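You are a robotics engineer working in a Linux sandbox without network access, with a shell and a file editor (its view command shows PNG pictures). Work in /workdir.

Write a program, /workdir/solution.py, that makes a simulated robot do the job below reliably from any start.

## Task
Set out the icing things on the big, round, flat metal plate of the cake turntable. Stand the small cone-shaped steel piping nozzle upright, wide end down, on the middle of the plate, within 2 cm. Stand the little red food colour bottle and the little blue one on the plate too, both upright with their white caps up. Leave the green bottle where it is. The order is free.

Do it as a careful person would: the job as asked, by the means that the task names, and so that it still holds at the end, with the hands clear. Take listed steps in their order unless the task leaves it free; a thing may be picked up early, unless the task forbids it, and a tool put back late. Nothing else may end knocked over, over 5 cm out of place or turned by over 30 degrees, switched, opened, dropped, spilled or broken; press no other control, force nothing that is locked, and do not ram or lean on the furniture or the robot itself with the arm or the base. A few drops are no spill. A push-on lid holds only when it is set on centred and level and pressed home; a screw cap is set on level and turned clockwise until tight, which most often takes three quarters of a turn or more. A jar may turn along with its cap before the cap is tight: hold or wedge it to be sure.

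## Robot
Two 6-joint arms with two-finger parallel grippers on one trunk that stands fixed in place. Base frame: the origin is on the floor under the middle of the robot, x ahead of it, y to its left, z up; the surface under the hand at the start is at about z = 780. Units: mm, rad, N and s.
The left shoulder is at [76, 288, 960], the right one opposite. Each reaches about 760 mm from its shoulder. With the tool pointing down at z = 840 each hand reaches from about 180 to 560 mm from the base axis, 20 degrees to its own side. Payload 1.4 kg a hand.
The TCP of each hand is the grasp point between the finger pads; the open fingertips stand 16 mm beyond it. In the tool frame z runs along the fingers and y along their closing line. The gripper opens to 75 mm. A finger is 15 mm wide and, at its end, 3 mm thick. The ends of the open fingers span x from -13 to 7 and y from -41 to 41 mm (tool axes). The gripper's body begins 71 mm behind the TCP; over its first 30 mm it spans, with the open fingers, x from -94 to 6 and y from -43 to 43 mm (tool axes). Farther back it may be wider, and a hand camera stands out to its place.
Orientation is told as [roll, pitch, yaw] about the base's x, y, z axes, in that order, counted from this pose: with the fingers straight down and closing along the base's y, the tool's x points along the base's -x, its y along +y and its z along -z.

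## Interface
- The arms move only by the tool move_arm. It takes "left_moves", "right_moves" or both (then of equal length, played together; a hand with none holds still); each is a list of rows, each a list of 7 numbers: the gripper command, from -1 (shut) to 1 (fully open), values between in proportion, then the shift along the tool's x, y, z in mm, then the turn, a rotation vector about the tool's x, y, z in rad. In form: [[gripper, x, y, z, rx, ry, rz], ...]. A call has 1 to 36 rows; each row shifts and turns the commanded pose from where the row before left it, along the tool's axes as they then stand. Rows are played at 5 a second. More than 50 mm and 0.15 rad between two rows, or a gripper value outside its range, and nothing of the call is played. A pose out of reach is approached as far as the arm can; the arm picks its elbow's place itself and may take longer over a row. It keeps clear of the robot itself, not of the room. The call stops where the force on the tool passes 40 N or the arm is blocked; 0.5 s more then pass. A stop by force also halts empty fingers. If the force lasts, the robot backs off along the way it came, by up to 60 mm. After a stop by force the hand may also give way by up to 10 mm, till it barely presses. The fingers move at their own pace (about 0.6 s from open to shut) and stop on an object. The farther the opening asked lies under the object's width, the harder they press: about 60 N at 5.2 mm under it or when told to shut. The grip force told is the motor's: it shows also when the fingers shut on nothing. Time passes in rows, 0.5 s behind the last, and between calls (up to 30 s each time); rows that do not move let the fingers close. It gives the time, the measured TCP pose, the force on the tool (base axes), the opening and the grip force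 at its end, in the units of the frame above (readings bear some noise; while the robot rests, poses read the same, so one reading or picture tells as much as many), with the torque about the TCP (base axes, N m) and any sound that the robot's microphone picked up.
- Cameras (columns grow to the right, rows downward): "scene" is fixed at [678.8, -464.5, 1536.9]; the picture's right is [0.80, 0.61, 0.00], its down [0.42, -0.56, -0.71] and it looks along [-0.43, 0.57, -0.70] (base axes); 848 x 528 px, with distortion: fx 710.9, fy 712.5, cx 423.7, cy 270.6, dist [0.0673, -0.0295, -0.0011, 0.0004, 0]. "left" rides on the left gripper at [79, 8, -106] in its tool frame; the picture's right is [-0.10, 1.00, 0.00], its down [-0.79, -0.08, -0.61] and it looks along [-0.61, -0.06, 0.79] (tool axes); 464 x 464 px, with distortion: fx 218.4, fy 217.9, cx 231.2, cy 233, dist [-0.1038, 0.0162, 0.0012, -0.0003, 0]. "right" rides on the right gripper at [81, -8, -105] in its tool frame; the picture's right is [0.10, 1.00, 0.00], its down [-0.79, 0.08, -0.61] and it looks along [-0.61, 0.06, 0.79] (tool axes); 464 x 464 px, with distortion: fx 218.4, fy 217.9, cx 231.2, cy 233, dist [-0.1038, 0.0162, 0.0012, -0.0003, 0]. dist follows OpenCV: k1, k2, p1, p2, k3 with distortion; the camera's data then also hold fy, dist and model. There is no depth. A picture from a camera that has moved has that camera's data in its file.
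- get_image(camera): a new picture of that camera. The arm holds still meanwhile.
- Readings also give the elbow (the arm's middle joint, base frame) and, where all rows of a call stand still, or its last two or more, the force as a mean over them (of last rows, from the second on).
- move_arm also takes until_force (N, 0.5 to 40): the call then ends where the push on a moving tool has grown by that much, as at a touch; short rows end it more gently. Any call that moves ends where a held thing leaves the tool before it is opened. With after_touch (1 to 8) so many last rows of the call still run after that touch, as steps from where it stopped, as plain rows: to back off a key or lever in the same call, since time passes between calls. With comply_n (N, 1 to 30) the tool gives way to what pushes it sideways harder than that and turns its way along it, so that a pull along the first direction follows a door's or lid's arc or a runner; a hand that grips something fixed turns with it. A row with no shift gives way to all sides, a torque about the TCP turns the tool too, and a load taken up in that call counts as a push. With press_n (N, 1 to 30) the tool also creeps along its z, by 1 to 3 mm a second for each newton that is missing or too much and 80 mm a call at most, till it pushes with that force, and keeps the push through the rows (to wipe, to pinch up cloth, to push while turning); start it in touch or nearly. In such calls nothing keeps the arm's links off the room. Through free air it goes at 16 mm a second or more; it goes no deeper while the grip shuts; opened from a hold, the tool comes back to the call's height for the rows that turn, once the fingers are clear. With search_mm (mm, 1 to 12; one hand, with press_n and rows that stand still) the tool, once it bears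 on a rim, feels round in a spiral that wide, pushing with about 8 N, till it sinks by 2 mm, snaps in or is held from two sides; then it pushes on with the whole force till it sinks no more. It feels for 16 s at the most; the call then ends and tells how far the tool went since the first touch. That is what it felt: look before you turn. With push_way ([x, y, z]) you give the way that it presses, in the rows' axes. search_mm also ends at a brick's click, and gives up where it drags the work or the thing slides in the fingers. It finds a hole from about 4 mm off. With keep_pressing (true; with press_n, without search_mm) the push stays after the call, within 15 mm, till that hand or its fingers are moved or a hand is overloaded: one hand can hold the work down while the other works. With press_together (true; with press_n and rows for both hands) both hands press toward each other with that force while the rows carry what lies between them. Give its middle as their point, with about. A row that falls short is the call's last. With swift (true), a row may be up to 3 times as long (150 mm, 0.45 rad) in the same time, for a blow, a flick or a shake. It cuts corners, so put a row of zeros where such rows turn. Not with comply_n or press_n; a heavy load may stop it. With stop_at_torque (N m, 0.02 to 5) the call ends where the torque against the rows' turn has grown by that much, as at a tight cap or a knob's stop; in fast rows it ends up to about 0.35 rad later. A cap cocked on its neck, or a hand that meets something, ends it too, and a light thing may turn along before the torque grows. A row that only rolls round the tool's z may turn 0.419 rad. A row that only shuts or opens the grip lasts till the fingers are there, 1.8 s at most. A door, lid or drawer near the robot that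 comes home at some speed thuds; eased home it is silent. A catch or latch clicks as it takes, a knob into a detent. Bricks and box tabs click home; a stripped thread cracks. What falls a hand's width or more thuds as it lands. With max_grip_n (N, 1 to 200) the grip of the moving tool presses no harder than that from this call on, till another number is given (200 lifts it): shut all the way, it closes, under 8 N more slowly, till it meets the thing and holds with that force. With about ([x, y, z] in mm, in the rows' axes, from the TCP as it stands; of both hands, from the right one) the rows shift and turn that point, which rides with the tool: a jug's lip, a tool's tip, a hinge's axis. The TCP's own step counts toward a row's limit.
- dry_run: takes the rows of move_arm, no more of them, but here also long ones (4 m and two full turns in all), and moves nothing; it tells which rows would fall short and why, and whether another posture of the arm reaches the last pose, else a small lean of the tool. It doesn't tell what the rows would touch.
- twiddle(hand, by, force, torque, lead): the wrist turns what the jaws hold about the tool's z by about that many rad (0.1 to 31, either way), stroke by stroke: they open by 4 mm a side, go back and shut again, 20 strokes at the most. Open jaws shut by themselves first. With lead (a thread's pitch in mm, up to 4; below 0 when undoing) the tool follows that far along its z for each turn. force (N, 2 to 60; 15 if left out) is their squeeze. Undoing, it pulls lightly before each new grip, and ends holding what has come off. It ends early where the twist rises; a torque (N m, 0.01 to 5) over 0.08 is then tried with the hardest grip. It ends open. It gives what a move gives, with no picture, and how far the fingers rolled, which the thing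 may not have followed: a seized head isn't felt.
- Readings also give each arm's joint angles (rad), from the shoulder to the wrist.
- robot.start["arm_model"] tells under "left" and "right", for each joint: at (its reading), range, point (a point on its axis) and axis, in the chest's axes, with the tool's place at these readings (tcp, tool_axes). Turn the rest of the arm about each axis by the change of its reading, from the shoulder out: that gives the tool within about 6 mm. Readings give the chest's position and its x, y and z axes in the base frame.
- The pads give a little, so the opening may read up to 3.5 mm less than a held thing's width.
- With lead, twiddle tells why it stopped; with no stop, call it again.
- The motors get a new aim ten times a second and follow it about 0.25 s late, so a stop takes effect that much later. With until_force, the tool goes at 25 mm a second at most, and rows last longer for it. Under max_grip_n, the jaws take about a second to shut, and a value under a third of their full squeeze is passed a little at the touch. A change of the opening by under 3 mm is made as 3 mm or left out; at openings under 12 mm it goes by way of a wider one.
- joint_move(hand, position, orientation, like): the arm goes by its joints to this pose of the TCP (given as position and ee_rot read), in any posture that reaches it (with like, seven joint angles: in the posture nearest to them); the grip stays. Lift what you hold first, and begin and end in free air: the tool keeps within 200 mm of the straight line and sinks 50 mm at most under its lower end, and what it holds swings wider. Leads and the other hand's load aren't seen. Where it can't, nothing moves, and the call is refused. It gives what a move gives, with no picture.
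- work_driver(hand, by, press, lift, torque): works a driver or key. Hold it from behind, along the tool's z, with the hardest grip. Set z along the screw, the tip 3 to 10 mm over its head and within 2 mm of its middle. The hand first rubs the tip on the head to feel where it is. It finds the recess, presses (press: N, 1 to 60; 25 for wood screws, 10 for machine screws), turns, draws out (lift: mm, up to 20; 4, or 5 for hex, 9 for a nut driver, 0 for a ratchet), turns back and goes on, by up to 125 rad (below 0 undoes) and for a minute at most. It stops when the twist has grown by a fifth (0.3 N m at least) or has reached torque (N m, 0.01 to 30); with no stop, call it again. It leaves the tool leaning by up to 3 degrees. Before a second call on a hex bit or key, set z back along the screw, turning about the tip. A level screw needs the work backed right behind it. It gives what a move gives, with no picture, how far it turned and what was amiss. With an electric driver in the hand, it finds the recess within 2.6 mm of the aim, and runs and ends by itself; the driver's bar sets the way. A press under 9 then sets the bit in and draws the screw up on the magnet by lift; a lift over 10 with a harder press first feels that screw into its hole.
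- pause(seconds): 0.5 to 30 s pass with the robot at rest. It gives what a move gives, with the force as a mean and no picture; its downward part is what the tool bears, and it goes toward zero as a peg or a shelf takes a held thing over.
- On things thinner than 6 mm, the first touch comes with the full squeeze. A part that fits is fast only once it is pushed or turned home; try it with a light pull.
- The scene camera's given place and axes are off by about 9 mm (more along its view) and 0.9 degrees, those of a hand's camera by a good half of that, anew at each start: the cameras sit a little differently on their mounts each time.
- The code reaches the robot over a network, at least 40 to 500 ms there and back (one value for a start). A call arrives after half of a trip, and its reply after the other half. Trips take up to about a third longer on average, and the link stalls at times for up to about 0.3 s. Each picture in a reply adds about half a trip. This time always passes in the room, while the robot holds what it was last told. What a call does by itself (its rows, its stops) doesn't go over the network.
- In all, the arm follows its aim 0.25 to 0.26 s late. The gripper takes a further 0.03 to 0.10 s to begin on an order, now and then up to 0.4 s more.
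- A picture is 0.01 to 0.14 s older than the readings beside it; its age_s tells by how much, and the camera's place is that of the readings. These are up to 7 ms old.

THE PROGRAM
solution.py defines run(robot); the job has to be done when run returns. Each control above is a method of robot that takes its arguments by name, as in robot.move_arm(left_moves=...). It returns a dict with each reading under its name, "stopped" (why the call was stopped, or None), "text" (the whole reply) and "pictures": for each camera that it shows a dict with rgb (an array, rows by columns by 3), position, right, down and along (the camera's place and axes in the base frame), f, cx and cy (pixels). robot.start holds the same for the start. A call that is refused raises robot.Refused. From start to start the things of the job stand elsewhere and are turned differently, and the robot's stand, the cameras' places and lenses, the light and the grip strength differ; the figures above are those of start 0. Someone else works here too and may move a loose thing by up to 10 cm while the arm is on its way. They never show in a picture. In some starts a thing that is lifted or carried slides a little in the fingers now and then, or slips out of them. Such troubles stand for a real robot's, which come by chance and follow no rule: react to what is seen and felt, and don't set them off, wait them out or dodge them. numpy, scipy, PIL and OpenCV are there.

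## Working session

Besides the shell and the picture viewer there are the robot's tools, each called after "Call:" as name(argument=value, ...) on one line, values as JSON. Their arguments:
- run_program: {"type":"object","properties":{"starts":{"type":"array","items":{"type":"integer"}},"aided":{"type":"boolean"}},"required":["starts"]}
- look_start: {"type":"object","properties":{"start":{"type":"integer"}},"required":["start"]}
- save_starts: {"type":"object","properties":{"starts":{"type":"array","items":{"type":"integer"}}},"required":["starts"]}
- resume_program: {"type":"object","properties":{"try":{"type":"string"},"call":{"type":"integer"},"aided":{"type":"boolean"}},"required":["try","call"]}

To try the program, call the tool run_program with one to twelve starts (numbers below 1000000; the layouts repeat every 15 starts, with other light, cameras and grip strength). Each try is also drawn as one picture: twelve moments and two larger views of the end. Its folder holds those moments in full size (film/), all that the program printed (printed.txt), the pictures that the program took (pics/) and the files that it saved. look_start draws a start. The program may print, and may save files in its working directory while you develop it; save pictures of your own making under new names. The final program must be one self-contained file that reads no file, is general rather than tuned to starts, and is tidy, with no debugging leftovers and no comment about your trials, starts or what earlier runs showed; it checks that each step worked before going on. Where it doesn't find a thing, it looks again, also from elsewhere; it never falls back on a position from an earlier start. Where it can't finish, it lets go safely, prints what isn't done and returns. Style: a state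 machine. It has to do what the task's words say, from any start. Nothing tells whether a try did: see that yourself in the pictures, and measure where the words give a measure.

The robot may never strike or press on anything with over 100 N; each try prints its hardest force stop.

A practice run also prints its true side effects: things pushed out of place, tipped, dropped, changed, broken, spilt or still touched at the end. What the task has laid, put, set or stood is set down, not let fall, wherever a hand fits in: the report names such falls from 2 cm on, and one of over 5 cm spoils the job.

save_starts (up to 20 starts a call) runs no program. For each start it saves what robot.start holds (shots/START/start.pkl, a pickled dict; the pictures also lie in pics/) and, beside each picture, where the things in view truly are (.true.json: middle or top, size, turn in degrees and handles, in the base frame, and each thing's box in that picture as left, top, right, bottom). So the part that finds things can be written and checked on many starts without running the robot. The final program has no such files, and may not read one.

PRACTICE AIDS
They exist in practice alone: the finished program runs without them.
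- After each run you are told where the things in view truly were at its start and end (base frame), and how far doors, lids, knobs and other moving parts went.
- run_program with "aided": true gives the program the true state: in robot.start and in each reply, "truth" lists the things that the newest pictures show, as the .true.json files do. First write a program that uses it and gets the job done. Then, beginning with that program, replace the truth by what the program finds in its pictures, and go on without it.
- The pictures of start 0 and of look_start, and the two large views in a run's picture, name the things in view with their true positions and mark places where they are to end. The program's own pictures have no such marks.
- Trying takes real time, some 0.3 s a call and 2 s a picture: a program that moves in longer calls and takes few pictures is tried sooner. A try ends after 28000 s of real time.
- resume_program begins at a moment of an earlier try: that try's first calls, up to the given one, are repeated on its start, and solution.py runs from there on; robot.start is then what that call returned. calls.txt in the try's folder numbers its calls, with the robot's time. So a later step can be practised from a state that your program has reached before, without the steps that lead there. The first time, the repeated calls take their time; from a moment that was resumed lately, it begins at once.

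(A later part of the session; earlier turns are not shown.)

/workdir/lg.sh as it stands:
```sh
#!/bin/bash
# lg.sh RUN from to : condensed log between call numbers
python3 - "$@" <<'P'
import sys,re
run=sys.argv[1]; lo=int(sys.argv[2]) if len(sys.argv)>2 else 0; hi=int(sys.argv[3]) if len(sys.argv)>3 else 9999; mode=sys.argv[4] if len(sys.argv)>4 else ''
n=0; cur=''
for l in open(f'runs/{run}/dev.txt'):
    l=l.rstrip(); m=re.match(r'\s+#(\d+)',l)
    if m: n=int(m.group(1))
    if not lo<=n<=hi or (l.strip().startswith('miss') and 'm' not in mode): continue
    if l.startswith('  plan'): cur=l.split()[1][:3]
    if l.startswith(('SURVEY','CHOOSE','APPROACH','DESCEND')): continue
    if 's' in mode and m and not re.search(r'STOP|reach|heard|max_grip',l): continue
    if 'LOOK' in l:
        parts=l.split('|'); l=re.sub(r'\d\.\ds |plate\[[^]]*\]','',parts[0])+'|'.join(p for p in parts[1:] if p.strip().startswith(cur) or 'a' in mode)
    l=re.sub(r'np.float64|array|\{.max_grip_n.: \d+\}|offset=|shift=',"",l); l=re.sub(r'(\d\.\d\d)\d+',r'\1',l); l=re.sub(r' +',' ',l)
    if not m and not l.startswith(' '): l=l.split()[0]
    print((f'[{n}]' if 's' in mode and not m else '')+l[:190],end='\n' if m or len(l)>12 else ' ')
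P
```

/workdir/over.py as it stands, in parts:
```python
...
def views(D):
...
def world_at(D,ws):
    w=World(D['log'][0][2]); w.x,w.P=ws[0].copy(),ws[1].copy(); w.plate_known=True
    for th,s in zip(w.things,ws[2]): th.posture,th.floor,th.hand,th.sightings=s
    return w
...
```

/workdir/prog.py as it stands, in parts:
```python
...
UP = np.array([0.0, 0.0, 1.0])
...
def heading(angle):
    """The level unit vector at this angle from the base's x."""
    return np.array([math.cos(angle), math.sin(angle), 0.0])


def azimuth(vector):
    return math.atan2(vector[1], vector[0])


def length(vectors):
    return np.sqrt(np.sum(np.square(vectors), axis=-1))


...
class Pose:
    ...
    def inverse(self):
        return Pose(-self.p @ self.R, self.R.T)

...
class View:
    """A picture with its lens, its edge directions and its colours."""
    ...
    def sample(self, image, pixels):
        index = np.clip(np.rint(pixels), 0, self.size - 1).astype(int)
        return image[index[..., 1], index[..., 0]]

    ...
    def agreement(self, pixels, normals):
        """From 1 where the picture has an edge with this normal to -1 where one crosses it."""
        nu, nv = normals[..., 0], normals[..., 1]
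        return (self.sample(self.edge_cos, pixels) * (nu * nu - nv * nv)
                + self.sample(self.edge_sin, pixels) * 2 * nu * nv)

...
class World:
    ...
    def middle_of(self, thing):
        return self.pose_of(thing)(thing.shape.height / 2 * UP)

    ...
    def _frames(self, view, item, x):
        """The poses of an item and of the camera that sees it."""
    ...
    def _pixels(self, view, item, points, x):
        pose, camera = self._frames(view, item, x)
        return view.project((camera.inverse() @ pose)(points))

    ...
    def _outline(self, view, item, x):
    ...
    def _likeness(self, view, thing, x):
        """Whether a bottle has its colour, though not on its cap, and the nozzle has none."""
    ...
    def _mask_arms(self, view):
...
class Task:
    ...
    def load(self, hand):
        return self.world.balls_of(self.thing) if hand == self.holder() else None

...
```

```bash
cd /workdir; grep -E "plan|PRINT|DROP" runs/021_start58/dev.txt | cut -c1-150; ./lg.sh 021_start58 0 152 | grep LOOK | cut -c1-150 | head -64
```

```text
  plan piping nozzle standing left h16 op50 pitch 0.80 spin 318 -> Place(offset=array([0., 0., 0.]), yaw=np.float64(6.073745796940267))
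  DEV DROP
  PRINT the piping nozzle has slipped out of the fingers
  plan piping nozzle standing left h16 op50 pitch 0.80 spin 348 -> Place(offset=array([0., 0., 0.]), yaw=np.float64(6.073745796940267))
  plan red bottle standing left h28 op56 pitch 0.30 spin 318 -> Place(offset=array([-58.9, -34. ,   0. ]), yaw=np.float64(0.0))
  plan blue bottle standing right h28 op56 pitch 0.90 spin 36 -> Place(offset=array([ -0., -68.,   0.]), yaw=np.float64(1.0471975511965976))
  plan blue bottle standing right h28 op56 pitch 0.90 spin 12 -> Place(offset=array([ -0., -68.,   0.]), yaw=np.float64(1.0471975511965976))
  plan blue bottle standing right h28 op56 pitch 0.90 spin 60 -> Place(offset=array([ -0., -68.,   0.]), yaw=np.float64(1.0471975511965976))
  plan blue bottle standing right h28 op56 pitch 0.90 spin 348 -> Place(offset=array([ -0., -68.,   0.]), yaw=np.float64(1.0471975511965976))
  plan blue bottle standing right h61 op44 pitch 1.00 spin 30 -> Place(offset=array([ -0., -68.,   0.]), yaw=np.float64(0.8377580409572781))
  plan blue bottle standing right h61 op44 pitch 1.00 spin 6 -> Place(offset=array([ -0., -68.,   0.]), yaw=np.float64(0.8377580409572781))
  plan blue bottle standing right h38 op56 pitch 1.00 spin 54 -> Place(offset=array([ 34. , -58.9,   0. ]), yaw=np.float64(1.0471975511965976))
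  plan blue bottle standing right h61 op44 pitch 1.00 spin 54 -> Place(offset=array([ -0., -68.,   0.]), yaw=np.float64(0.8377580409572781))
  plan blue bottle standing right h61 op44 pitch 1.00 spin 342 -> Place(offset=array([ -0., -68.,   0.]), yaw=np.float64(0.8377580409572781))
 #0 LOOK scene [0.89, 0.75, 0.71, 0.68, 0.89] err[ 2.8 -8. ] red+1 st [375.4 -2.2 0. ] err[ 2.4 -9.2 0. ] tilt0 | blu+1 st [ 680.9 -111.9 0. ] err[ 4.
 #0 LOOK left [0.95, 0.92, 0.75] err[ 2.9 -6.7] pip+2 st [344.6 208.1 0. ] err[ 1.6 -6.9 0.2] tilt0
 #0 LOOK right [0.97] err[ 2.9 -6.7]
 #3 LOOK left [0.92, 0.85, 0.7] err[ 2.5 -5.2] red+2 st [374.4 0.9 0. ] err[ 1.4 -6.1 0. ] tilt0
 #5 LOOK left [0.77, 0.73, 0.85, 0.88] err[ 1.8 -5.4] blu+2 st [ 679.8 -109.7 0. ] err[ 3.8 -6.7 0. ] tilt0 | gre+2 st [704.4 -57.2 0. ] err[ 4.4 -6.2
 #7 LOOK left [0.73, 0.64, 0.69] err[ 2.3 -3.8] pip+3 st [344.5 211.2 0. ] err[ 1.5 -3.8 0.2] tilt0
 #9 LOOK left [0.78, 0.53, 0.67, 0.54, 0.74] err[ 2.9 -4. ] pip+4 st [345.3 211.3 0. ] err[ 2.3 -3.7 0.2] tilt0
 #13 LOOK left [0.65, 0.49, 0.48, 0.77] err[ 2.7 -3.7] pip+5 st [345.2 211.5 0. ] err[ 2.2 -3.5 0.2] tilt0
 #20 LOOK left [0.79, 0.73] err[ 2.8 -3.6] pip-0 None
 #21 LOOK scene [0.93, 0.77, 0.71, 0.68] err[ 2.8 -3.7] pip-0 None
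 #23 LOOK left [0.86, 0.65, 0.55] err[ 2.8 -3.9] pip+1 st [378.2 215.3 0. ] err[ 2.2 -3.7 0.2] tilt0
 #25 LOOK left [0.78, 0.71, 0.8, 0.86, 0.72] err[ 2.8 -3.8] pip+2 st [378.3 215.2 0. ] err[ 2.3 -3.8 0.2] tilt0
 #27 LOOK left [0.77, 0.71, 0.5, 0.57] err[ 2.6 -3.7] pip+3 st [378.2 215.4 0. ] err[ 2.2 -3.6 0.2] tilt0
 #29 LOOK left [0.81, 0.67, 0.62, 0.82, 0.64] err[ 2.6 -3.7] pip+4 st [378.2 215.2 0. ] err[ 2.2 -3.8 0.2] tilt0
 #33 LOOK left [0.69, 0.68, 0.68] err[ 2.5 -3.6] pip+5 st [378.1 215.3 0. ] err[ 2.1 -3.7 0.2] tilt0
SET_DOWN  #38 LOOK left [0.68, 0.83, 0.45] err[ 2.3 -3.6] pip+6 he [ 12.3 19.4 -134.3] err[ 1.2 -3.6 -0.4] tilt1
 #46 LOOK left [0.79, 0.57, 0.84] err[ 2.2 -3.1] pip+2 st [528.9 183.8 0. ] err[ 3.9 -3.2 0.2] tilt0
 #48 LOOK left [0.87, 0.64] err[ 2.1 -3. ] red+13 st [374.1 3.1 0. ] err[ 1.1 -3.9 0. ] tilt0
 #50 LOOK left [0.89, 0.69] err[ 2.2 -3. ] red+14 st [374. 3.3 0. ] err[ 1. -3.7 0. ] tilt0
 #54 LOOK left [0.86, 0.82] err[ 2.2 -3. ] red+15 st [374. 3.4 0. ] err[ 1. -3.6 0. ] tilt0
SET_DOWN  #60 LOOK left [0.9, 0.84, 0.79, 0.88] err[ 1.8 -2.8] red+16 he [ 6.2 35.1 -163. ] err[ 1.2 -3.7 0.9] tilt1 
 #67 LOOK left [0.87, 0.87, 0.77, 0.86, 0.76] err[ 1.7 -2.9] red+2 st [465. 152.4 0. ] err[ 2. -3.6 0. ] tilt0 
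 #70 LOOK right [0.85, 0.74, 0.74, 0.7] err[ 1.8 -2.7] blu-0 st [ 677.9 -107.9 0. ] 
 #71 LOOK right [0.84, 0.76, 0.69, 0.73] err[ 1.8 -2.5] blu-0 None 
 #73 LOOK right [0.81, 0.86, 0.92, 0.56] err[ 1.7 -2.7] blu+1 st [ 675.6 -104.6 0. ] err[-0.4 -1.6 0. ] tilt0 
 #75 LOOK right [0.7, 0.78, 0.9] err[ 1.6 -2.7] blu+2 st [ 675.8 -105.5 0. ] err[-0.2 -2.5 0. ] tilt0 
 #77 LOOK right [0.76, 0.91] err[ 1.6 -2.8] blu+3 st [ 675.6 -105.9 0. ] err[-0.4 -2.9 0. ] tilt0 
 #79 LOOK right [0.83] err[ 1.6 -2.8] blu-0 st [ 675.6 -105.9 0. ] 
 #80 LOOK right [0.83] err[ 1.6 -2.8] blu-0 None 
 #82 LOOK right [0.83, 0.9, 0.78, 0.68] err[ 1.7 -2.7] blu+1 st [ 676.7 -105.8 0. ] err[ 0.7 -2.8 0. ] tilt0 
 #84 LOOK right [0.83, 0.91, 0.58, 0.89, 0.79] err[ 1.7 -2.5] blu+2 st [ 676.4 -106.2 0. ] err[ 0.4 -3.2 0. ] tilt0 
 #86 LOOK right [0.77, 0.74, 0.64, 0.44] err[ 1.8 -2.5] blu+3 st [ 677.2 -105.7 0. ] err[ 1.2 -2.7 0. ] tilt0 
 #88 LOOK right [0.79, 0.84, 0.67] err[ 1.7 -2.6] blu-0 st [ 677.3 -105.8 0. ] 
 #89 LOOK right [0.78, 0.84, 0.65] err[ 1.7 -2.7] blu-0 None 
 #91 LOOK right [0.83, 0.89, 0.77, 0.64] err[ 1.7 -2.5] blu+1 st [ 677.4 -106. 0. ] err[ 1.4 -3. 0. ] tilt0 
 #93 LOOK right [0.85, 0.87, 0.58, 0.89, 0.79] err[ 1.5 -2.9] blu+2 st [ 677.6 -106.4 0. ] err[ 1.6 -3.4 0. ] tilt0 
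 #95 LOOK right [0.83, 0.91] err[ 1.5 -3.1] blu+3 st [ 676.9 -106.8 0. ] err[ 0.9 -3.8 0. ] tilt0 
 #97 LOOK right [0.93] err[ 1.4 -3.2] blu-0 st [ 677. -106.8 0. ] 
 #98 LOOK right [0.95] err[ 1.4 -3.2] blu-0 None 
 #100 LOOK right [0.84, 0.89, 0.77, 0.65] err[ 1.4 -3.1] blu+1 st [ 678. -106.5 0. ] err[ 2. -3.5 0. ] tilt0 
 #102 LOOK right [0.83, 0.93, 0.6, 0.89, 0.81] err[ 1.4 -3.2] blu+2 st [ 677.9 -106.6 0. ] err[ 1.9 -3.6 0. ] tilt0 
 #104 LOOK right [0.76, 0.94] err[ 1.3 -3.5] blu-0 st [ 677.8 -107. 0. ] 
 #105 LOOK right [0.76, 0.94] err[ 1.3 -3.5] blu-0 None 
 #107 LOOK right [0.89, 0.84, 0.92] err[ 1.3 -3.5] blu-0 None 
 #109 LOOK right [0.77, 0.89, 0.85] err[ 1.4 -3.4] blu+1 st [ 677.5 -107.6 0. ] err[ 1.5 -4.6 0. ] tilt0 
 #111 LOOK right [0.74, 0.76, 0.9] err[ 1.4 -3.4] blu+2 st [ 677.1 -107.7 0. ] err[ 1.1 -4.7 0. ] tilt0 
 #113 LOOK right [0.79, 0.92] err[ 1.4 -3.3] blu+3 st [ 676.6 -107.6 0. ] err[ 0.6 -4.6 0. ] tilt0 
 #115 LOOK right [0.91, 0.48] err[ 1.5 -3.1] blu+1 st [ 696.2 -105. 0. ] err[20.2 -2. 0. ] tilt0 
 #116 LOOK right [0.48, 0.93] err[ 1.5 -3.1] blu+2 st [ 696. -104.9 0. ] err[20. -1.9 0. ] tilt0 
 #118 LOOK right [0.73, 0.5, 0.83] err[ 1.5 -2.9] blu+1 st [ 677.5 -104.9 0. ] err[ 1.5 -1.9 0. ] tilt0 
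 #119 LOOK right [0.72, 0.84, 0.53] err[ 1.5 -2.9] blu+2 st [ 677.4 -104.8 0. ] err[ 1.4 -1.8 0. ] tilt0 
 #121 LOOK right [0.81, 0.89, 0.53] err[ 1.5 -2.9] blu-0 st [ 677.3 -105.1 0. ] 
 #122 LOOK right [0.81, 0.89, 0.57, 0.53] err[ 1.6 -2.8] blu+1 st [ 677.3 -104.9 0. ] err[ 1.3 -1.9 0. ] tilt0 
 #123 LOOK right [0.79, 0.89, 0.54] err[ 1.6 -2.8] blu-0 st [ 677.3 -104.9 0. ] 
 #125 LOOK right [0.76, 0.78, 0.91] err[ 1.6 -2.7] blu+1 st [ 677. -106.3 0. ] err[ 1. -3.3 0. ] tilt0 
 #127 LOOK right [0.84, 0.93, 0.55, 0.87, 0.81] err[ 1.6 -2.9] blu+2 st [ 677. -106.6 0. ] err[ 1. -3.6 0. ] tilt0 
 #129 LOOK right [0.84, 0.92] err[ 1.5 -3. ] blu+3 st [ 676.8 -106.8 0. ] err[ 0.8 -3.8 0. ] tilt0 
 #131 LOOK right [0.78, 0.89] err[ 1.5 -3. ] blu+4 st [ 676.8 -106.8 0. ] err[ 0.8 -3.8 0. ] tilt0 
 #136 LOOK right [0.75, 0.86] err[ 1.5 -3. ] blu+5 st [ 676.8 -106.9 0. ] err[ 0.8 -3.9 0. ] tilt0 
SET_DOWN  #142 LOOK right [0.75, 0.7, 0.89, 0.81] err[ 1.5 -2.9] blu+6 he [ 47.6 41.1 -121.5] err[ 2.2 -2.6 -0.1] tilt2 
 #149 LOOK right [0.7, 0.9, 0.78, 0.83] err[ 1.6 -2.9] blu+2 st [522.8 119.7 0. ] err[ 0.8 -3.3 0. ] tilt0 
 #151 LOOK right [0.81, 0.83, 0.77, 0.82, 0.88] err[ 1.6 -2.8] blu+2 st [523.2 120.2 0. ] err[ 1.2 -2.8 0. ] tilt0 
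```

```bash
cd /workdir; python3 over.py 021_start58 70,79,88,97,104,115 1.5 3 80,80,384,384; cat col0.py | head -40
```

```text
from vis0 import *
np.set_printoptions(suppress=True,linewidth=150)
d=pickle.load(open('shots/3/start.pkl','rb')); c=d['pictures']['scene']
for uv,z in (((157,182),893),((704,182),893),((198,109),893),((662,109),893)):
    r=ray(c,uv)[0]; print(np.round(c['position']+r*(z-c['position'][2])/r[2]))
for uv in ((163,213),(701,214)):
    r=ray(c,uv)[0]; print(np.round(c['position']+r*(150-c['position'][0])/r[0]))
for s in range(20):
    d=pickle.load(open(f'shots/{s}/start.pkl','rb')); T=json.load(open(f'shots/{s}/pics/000_scene.true.json'))['things']
    im=d['pictures']['scene']['rgb'].astype(float)+8; o=[]
    F=np.stack([np.log(im[...,0]/im[...,1]),np.log(im[...,2]/im[...,1])],-1)
    for t in T:
        if t['name']=='food colour bottle' and 'box' in t:
            a,b,cc,e=t['box']; u=(a+cc)//2; v=int(b+.52*(e-b))
            if v<525: o.append(np.median(F[v-1:v+2,u-2:u+3].reshape(-1,2),0).round(2))
            if len(o)==1: w=np.median(F[max(0,b-20):e+20,a-30:cc+30].reshape(-1,2),0).round(2)
    print(s,'wood',w,*o)
```

View /workdir/v/o.png

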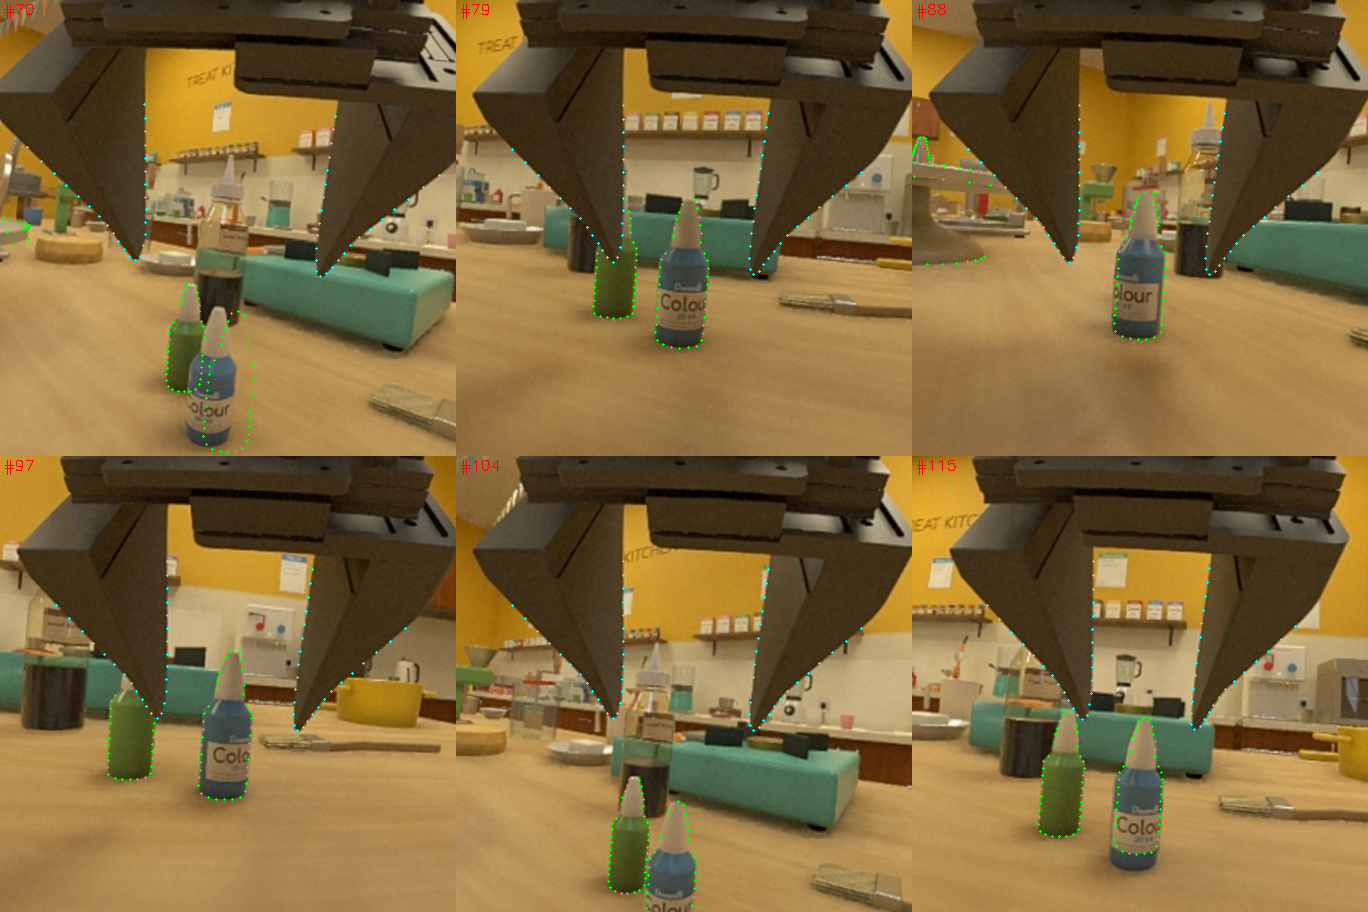

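```bash
cd /workdir; cat > t_col.py <<'E'
import glob,pickle,sys
from prog import *
from over import world_at,views
np.set_printoptions(suppress=True, linewidth=200, precision=2)
rows=[]
for f in sorted(glob.glob('runs/01[489]*/log.pkl')+glob.glob('runs/02*/log.pkl')):
    D=pickle.load(open(f,'rb'))
    for i,name,pic,r,ws,truth in views(D)[:70]:
        w=world_at(D,ws); v=None
        T=[np.array(x['centre']) for x in truth or [] if x['name']=='food colour bottle' and x.get('tilt',0)<3]
        for k,th in enumerate(w.things[:3]):
            if th.posture!='standing' or not T or min(length(c-w.middle_of(th)) for c in T)>25: continue
            if v is None: v=View(name,pic,r); w._mask_arms(v)
            o=w._outline(v,th,w.x)
            if o.share<.9 or v.agreement(o.pixels,o.normals).mean()<.6: continue
            pose,cam=w._frames(v,th,w.x); facing=heading(azimuth(pose.inverse()(cam.p)))
            L=np.log(v.rgb+8)
            def col(h,rad):
                c=v.sample(L,w._pixels(v,th,np.array(h)[:,None]*UP+rad*facing,w.x)); return np.c_[c[:,0]-c[:,1],c[:,2]-c[:,1],c.mean(1)]
            e=pose.inverse()(cam.p)-30*UP
            rows.append(dict(run=f.split('/')[1],i=i,cam=name,k=k,body=col((4,8,33,36,39,42),10),cap=col((56,60,64,68),0),like=w._likeness(v,th,w.x),dist=length(e),el=np.degrees(np.arcsin(e[2]/length(e))),med=np.median(L.reshape(-1,3),0)))
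pickle.dump(rows,open('/tmp/col.pkl','wb'))
E
time python3 t_col.py; cat > t_col2.py <<'E'
import pickle,numpy as np,collections
np.set_printoptions(suppress=True, linewidth=200, precision=2)
R=pickle.load(open('/tmp/col.pkl','rb'))
for k,n in enumerate(('red','blue','green')):
    S=[r for r in R if r['k']==k]; B=np.array([np.median(r['body'],0) for r in S]); C=np.array([np.median(r['cap'],0) for r in S]); like=np.array([r['like'] for r in S])
    print(n,len(S),'like<.7',(like<.7).sum())
    for nm,A in (('body',B),('cap',C),('rel',B-C)):
        print('  ',nm,'warm',np.percentile(A[:,0],[0,1,5,50,95,99,100]),'cool',np.percentile(A[:,1],[0,1,5,50,95,99,100]),'c-w',np.percentile(A[:,1]-A[:,0],[0,1,5,50,95,99,100]))
    for r in [r for r in S if r['like']<.7][:14]: print('     ',r['run'],r['i'],r['cam'],'%.2f d%.0f el%.0f'%(r['like'],r['dist'],r['el']),np.median(r['body'],0),np.median(r['cap'],0),r['body'][:,0],r['body'][:,1])
E
python3 t_col2.py
```

```text
red 493 like<.7 0
   body warm [0.75 1.01 1.06 1.22 1.39 1.44 1.5 ] cool [-0.84 -0.79 -0.73 -0.57 -0.21 -0.1   0.03] c-w [-2.29 -2.14 -2.08 -1.8  -1.32 -1.13 -0.72]
   cap warm [0.01 0.03 0.07 0.16 0.2  0.23 0.27] cool [-0.48 -0.46 -0.43 -0.33 -0.09 -0.04 -0.02] c-w [-0.75 -0.67 -0.62 -0.48 -0.16 -0.08 -0.03]
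   rel warm [0.71 0.87 0.94 1.08 1.21 1.29 1.39] cool [-0.45 -0.4  -0.37 -0.25 -0.06  0.01  0.09] c-w [-1.74 -1.6  -1.54 -1.32 -1.05 -0.9  -0.65]
blue 416 like<.7 13
   body warm [-0.43 -0.35 -0.3  -0.2  -0.13 -0.1  -0.06] cool [-0.11 -0.09 -0.06  0.08  0.27  0.31  0.37] c-w [-0.05  0.02  0.09  0.29  0.56  0.64  0.79]
   cap warm [0.01 0.03 0.09 0.16 0.25 0.29 0.31] cool [-0.56 -0.48 -0.43 -0.28 -0.12 -0.09 -0.03] c-w [-0.88 -0.76 -0.66 -0.45 -0.22 -0.16 -0.04]
   rel warm [-0.6  -0.5  -0.44 -0.36 -0.32 -0.29 -0.28] cool [0.23 0.26 0.3  0.36 0.51 0.63 0.71] c-w [0.52 0.58 0.62 0.72 0.92 1.13 1.32]
      018_start31 73 right 0.53 d174 el22 [-0.06 -0.09  4.33] [ 0.28 -0.5   4.7 ] [-0.09  0.13 -0.05 -0.06 -0.05 -0.16] [ 0.03 -0.21 -0.09 -0.09 -0.11 -0.01]
      018_start31 76 right 0.53 d134 el13 [-0.06 -0.11  4.18] [ 0.28 -0.49  4.38] [-0.2   0.06 -0.08 -0.04 -0.05 -0.16] [ 0.11 -0.11 -0.11 -0.11 -0.14 -0.06]
      019_start40 49 left 0.00 d432 el21 [-0.1  -0.09  4.54] [ 0.19 -0.4   5.19] [ 0.06 -0.07 -0.1  -0.11 -0.13 -0.15] [-0.16 -0.11 -0.09 -0.08 -0.09 -0.06]
      019_start40 56 left 0.27 d459 el22 [-0.1  -0.08  4.56] [ 0.2  -0.39  5.19] [ 0.21 -0.02 -0.1  -0.11 -0.13 -0.16] [-0.44 -0.12 -0.09 -0.08 -0.08 -0.05]
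      020_start44 52 left 0.53 d344 el52 [-0.14 -0.08  4.29] [ 0.18 -0.39  4.96] [ 0.13  0.2  -0.13 -0.16 -0.21 -0.23] [-0.31 -0.45 -0.09 -0.06 -0.01  0.06]
      020_start44 79 left 0.53 d350 el48 [-0.12 -0.08  4.46] [ 0.17 -0.34  5.21] [ 0.11  0.21 -0.12 -0.12 -0.18 -0.22] [-0.31 -0.42 -0.08 -0.08  0.01  0.03]
      020_start47 59 left 0.53 d186 el21 [-0.14 -0.05  4.18] [ 0.21 -0.4   4.69] [-0.13  0.17 -0.11 -0.14 -0.16 -0.18] [-0.05 -0.34 -0.09 -0.06 -0.04  0.01]
      020_start47 63 left 0.53 d149 el14 [-0.16 -0.09  4.14] [ 0.25 -0.48  4.14] [-0.16  0.08 -0.02 -0.16 -0.19 -0.17] [-0.04 -0.26 -0.16 -0.09 -0.09 -0.06]
      021_start58 79 right 0.27 d173 el11 [-0.11 -0.11  3.77] [ 0.26 -0.47  4.28] [-0.03  0.11 -0.13 -0.09 -0.12 -0.23] [-0.07 -0.28 -0.1  -0.15 -0.12  0.02]
      021_start58 97 right 0.27 d174 el11 [-0.13 -0.08  3.91] [ 0.22 -0.37  4.5 ] [-0.05  0.08 -0.16 -0.12 -0.14 -0.18] [-0.04 -0.25 -0.1  -0.08 -0.07 -0.01]
      021_start58 104 right 0.53 d201 el29 [-0.1  -0.03  4.01] [ 0.24 -0.37  4.64] [-0.07  0.2  -0.11 -0.1  -0.12 -0.24] [-0.03 -0.31 -0.04 -0.02 -0.01  0.09]
      021_start58 121 right 0.53 d196 el28 [-0.07 -0.04  4.02] [ 0.23 -0.34  4.65] [-0.01  0.14 -0.05 -0.09 -0.09 -0.19] [-0.06 -0.28 -0.06 -0.01  0.02  0.08]
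      021_start58 123 right 0.53 d196 el28 [-0.1  -0.02  4.04] [ 0.22 -0.34  4.71] [-0.04  0.16 -0.09 -0.11 -0.13 -0.23] [-0.1  -0.25 -0.03 -0.02  0.    0.08]
green 241 like<.7 0
   body warm [-0.28 -0.27 -0.26 -0.19 -0.13 -0.11 -0.09] cool [-1.1  -1.04 -1.01 -0.87 -0.76 -0.73 -0.72] c-w [-0.95 -0.9  -0.86 -0.68 -0.51 -0.46 -0.45]
   cap warm [0.04 0.08 0.09 0.15 0.21 0.23 0.25] cool [-0.51 -0.41 -0.38 -0.26 -0.15 -0.13 -0.12] c-w [-0.7  -0.63 -0.56 -0.4  -0.24 -0.21 -0.18]
   rel warm [-0.39 -0.38 -0.37 -0.35 -0.32 -0.3  -0.26] cool [-0.72 -0.7  -0.66 -0.62 -0.55 -0.52 -0.49] c-w [-0.42 -0.38 -0.34 -0.27 -0.2  -0.15 -0.1 ]
real	0m42.913s
user	0m41.891s
sys	0m1.013s
```

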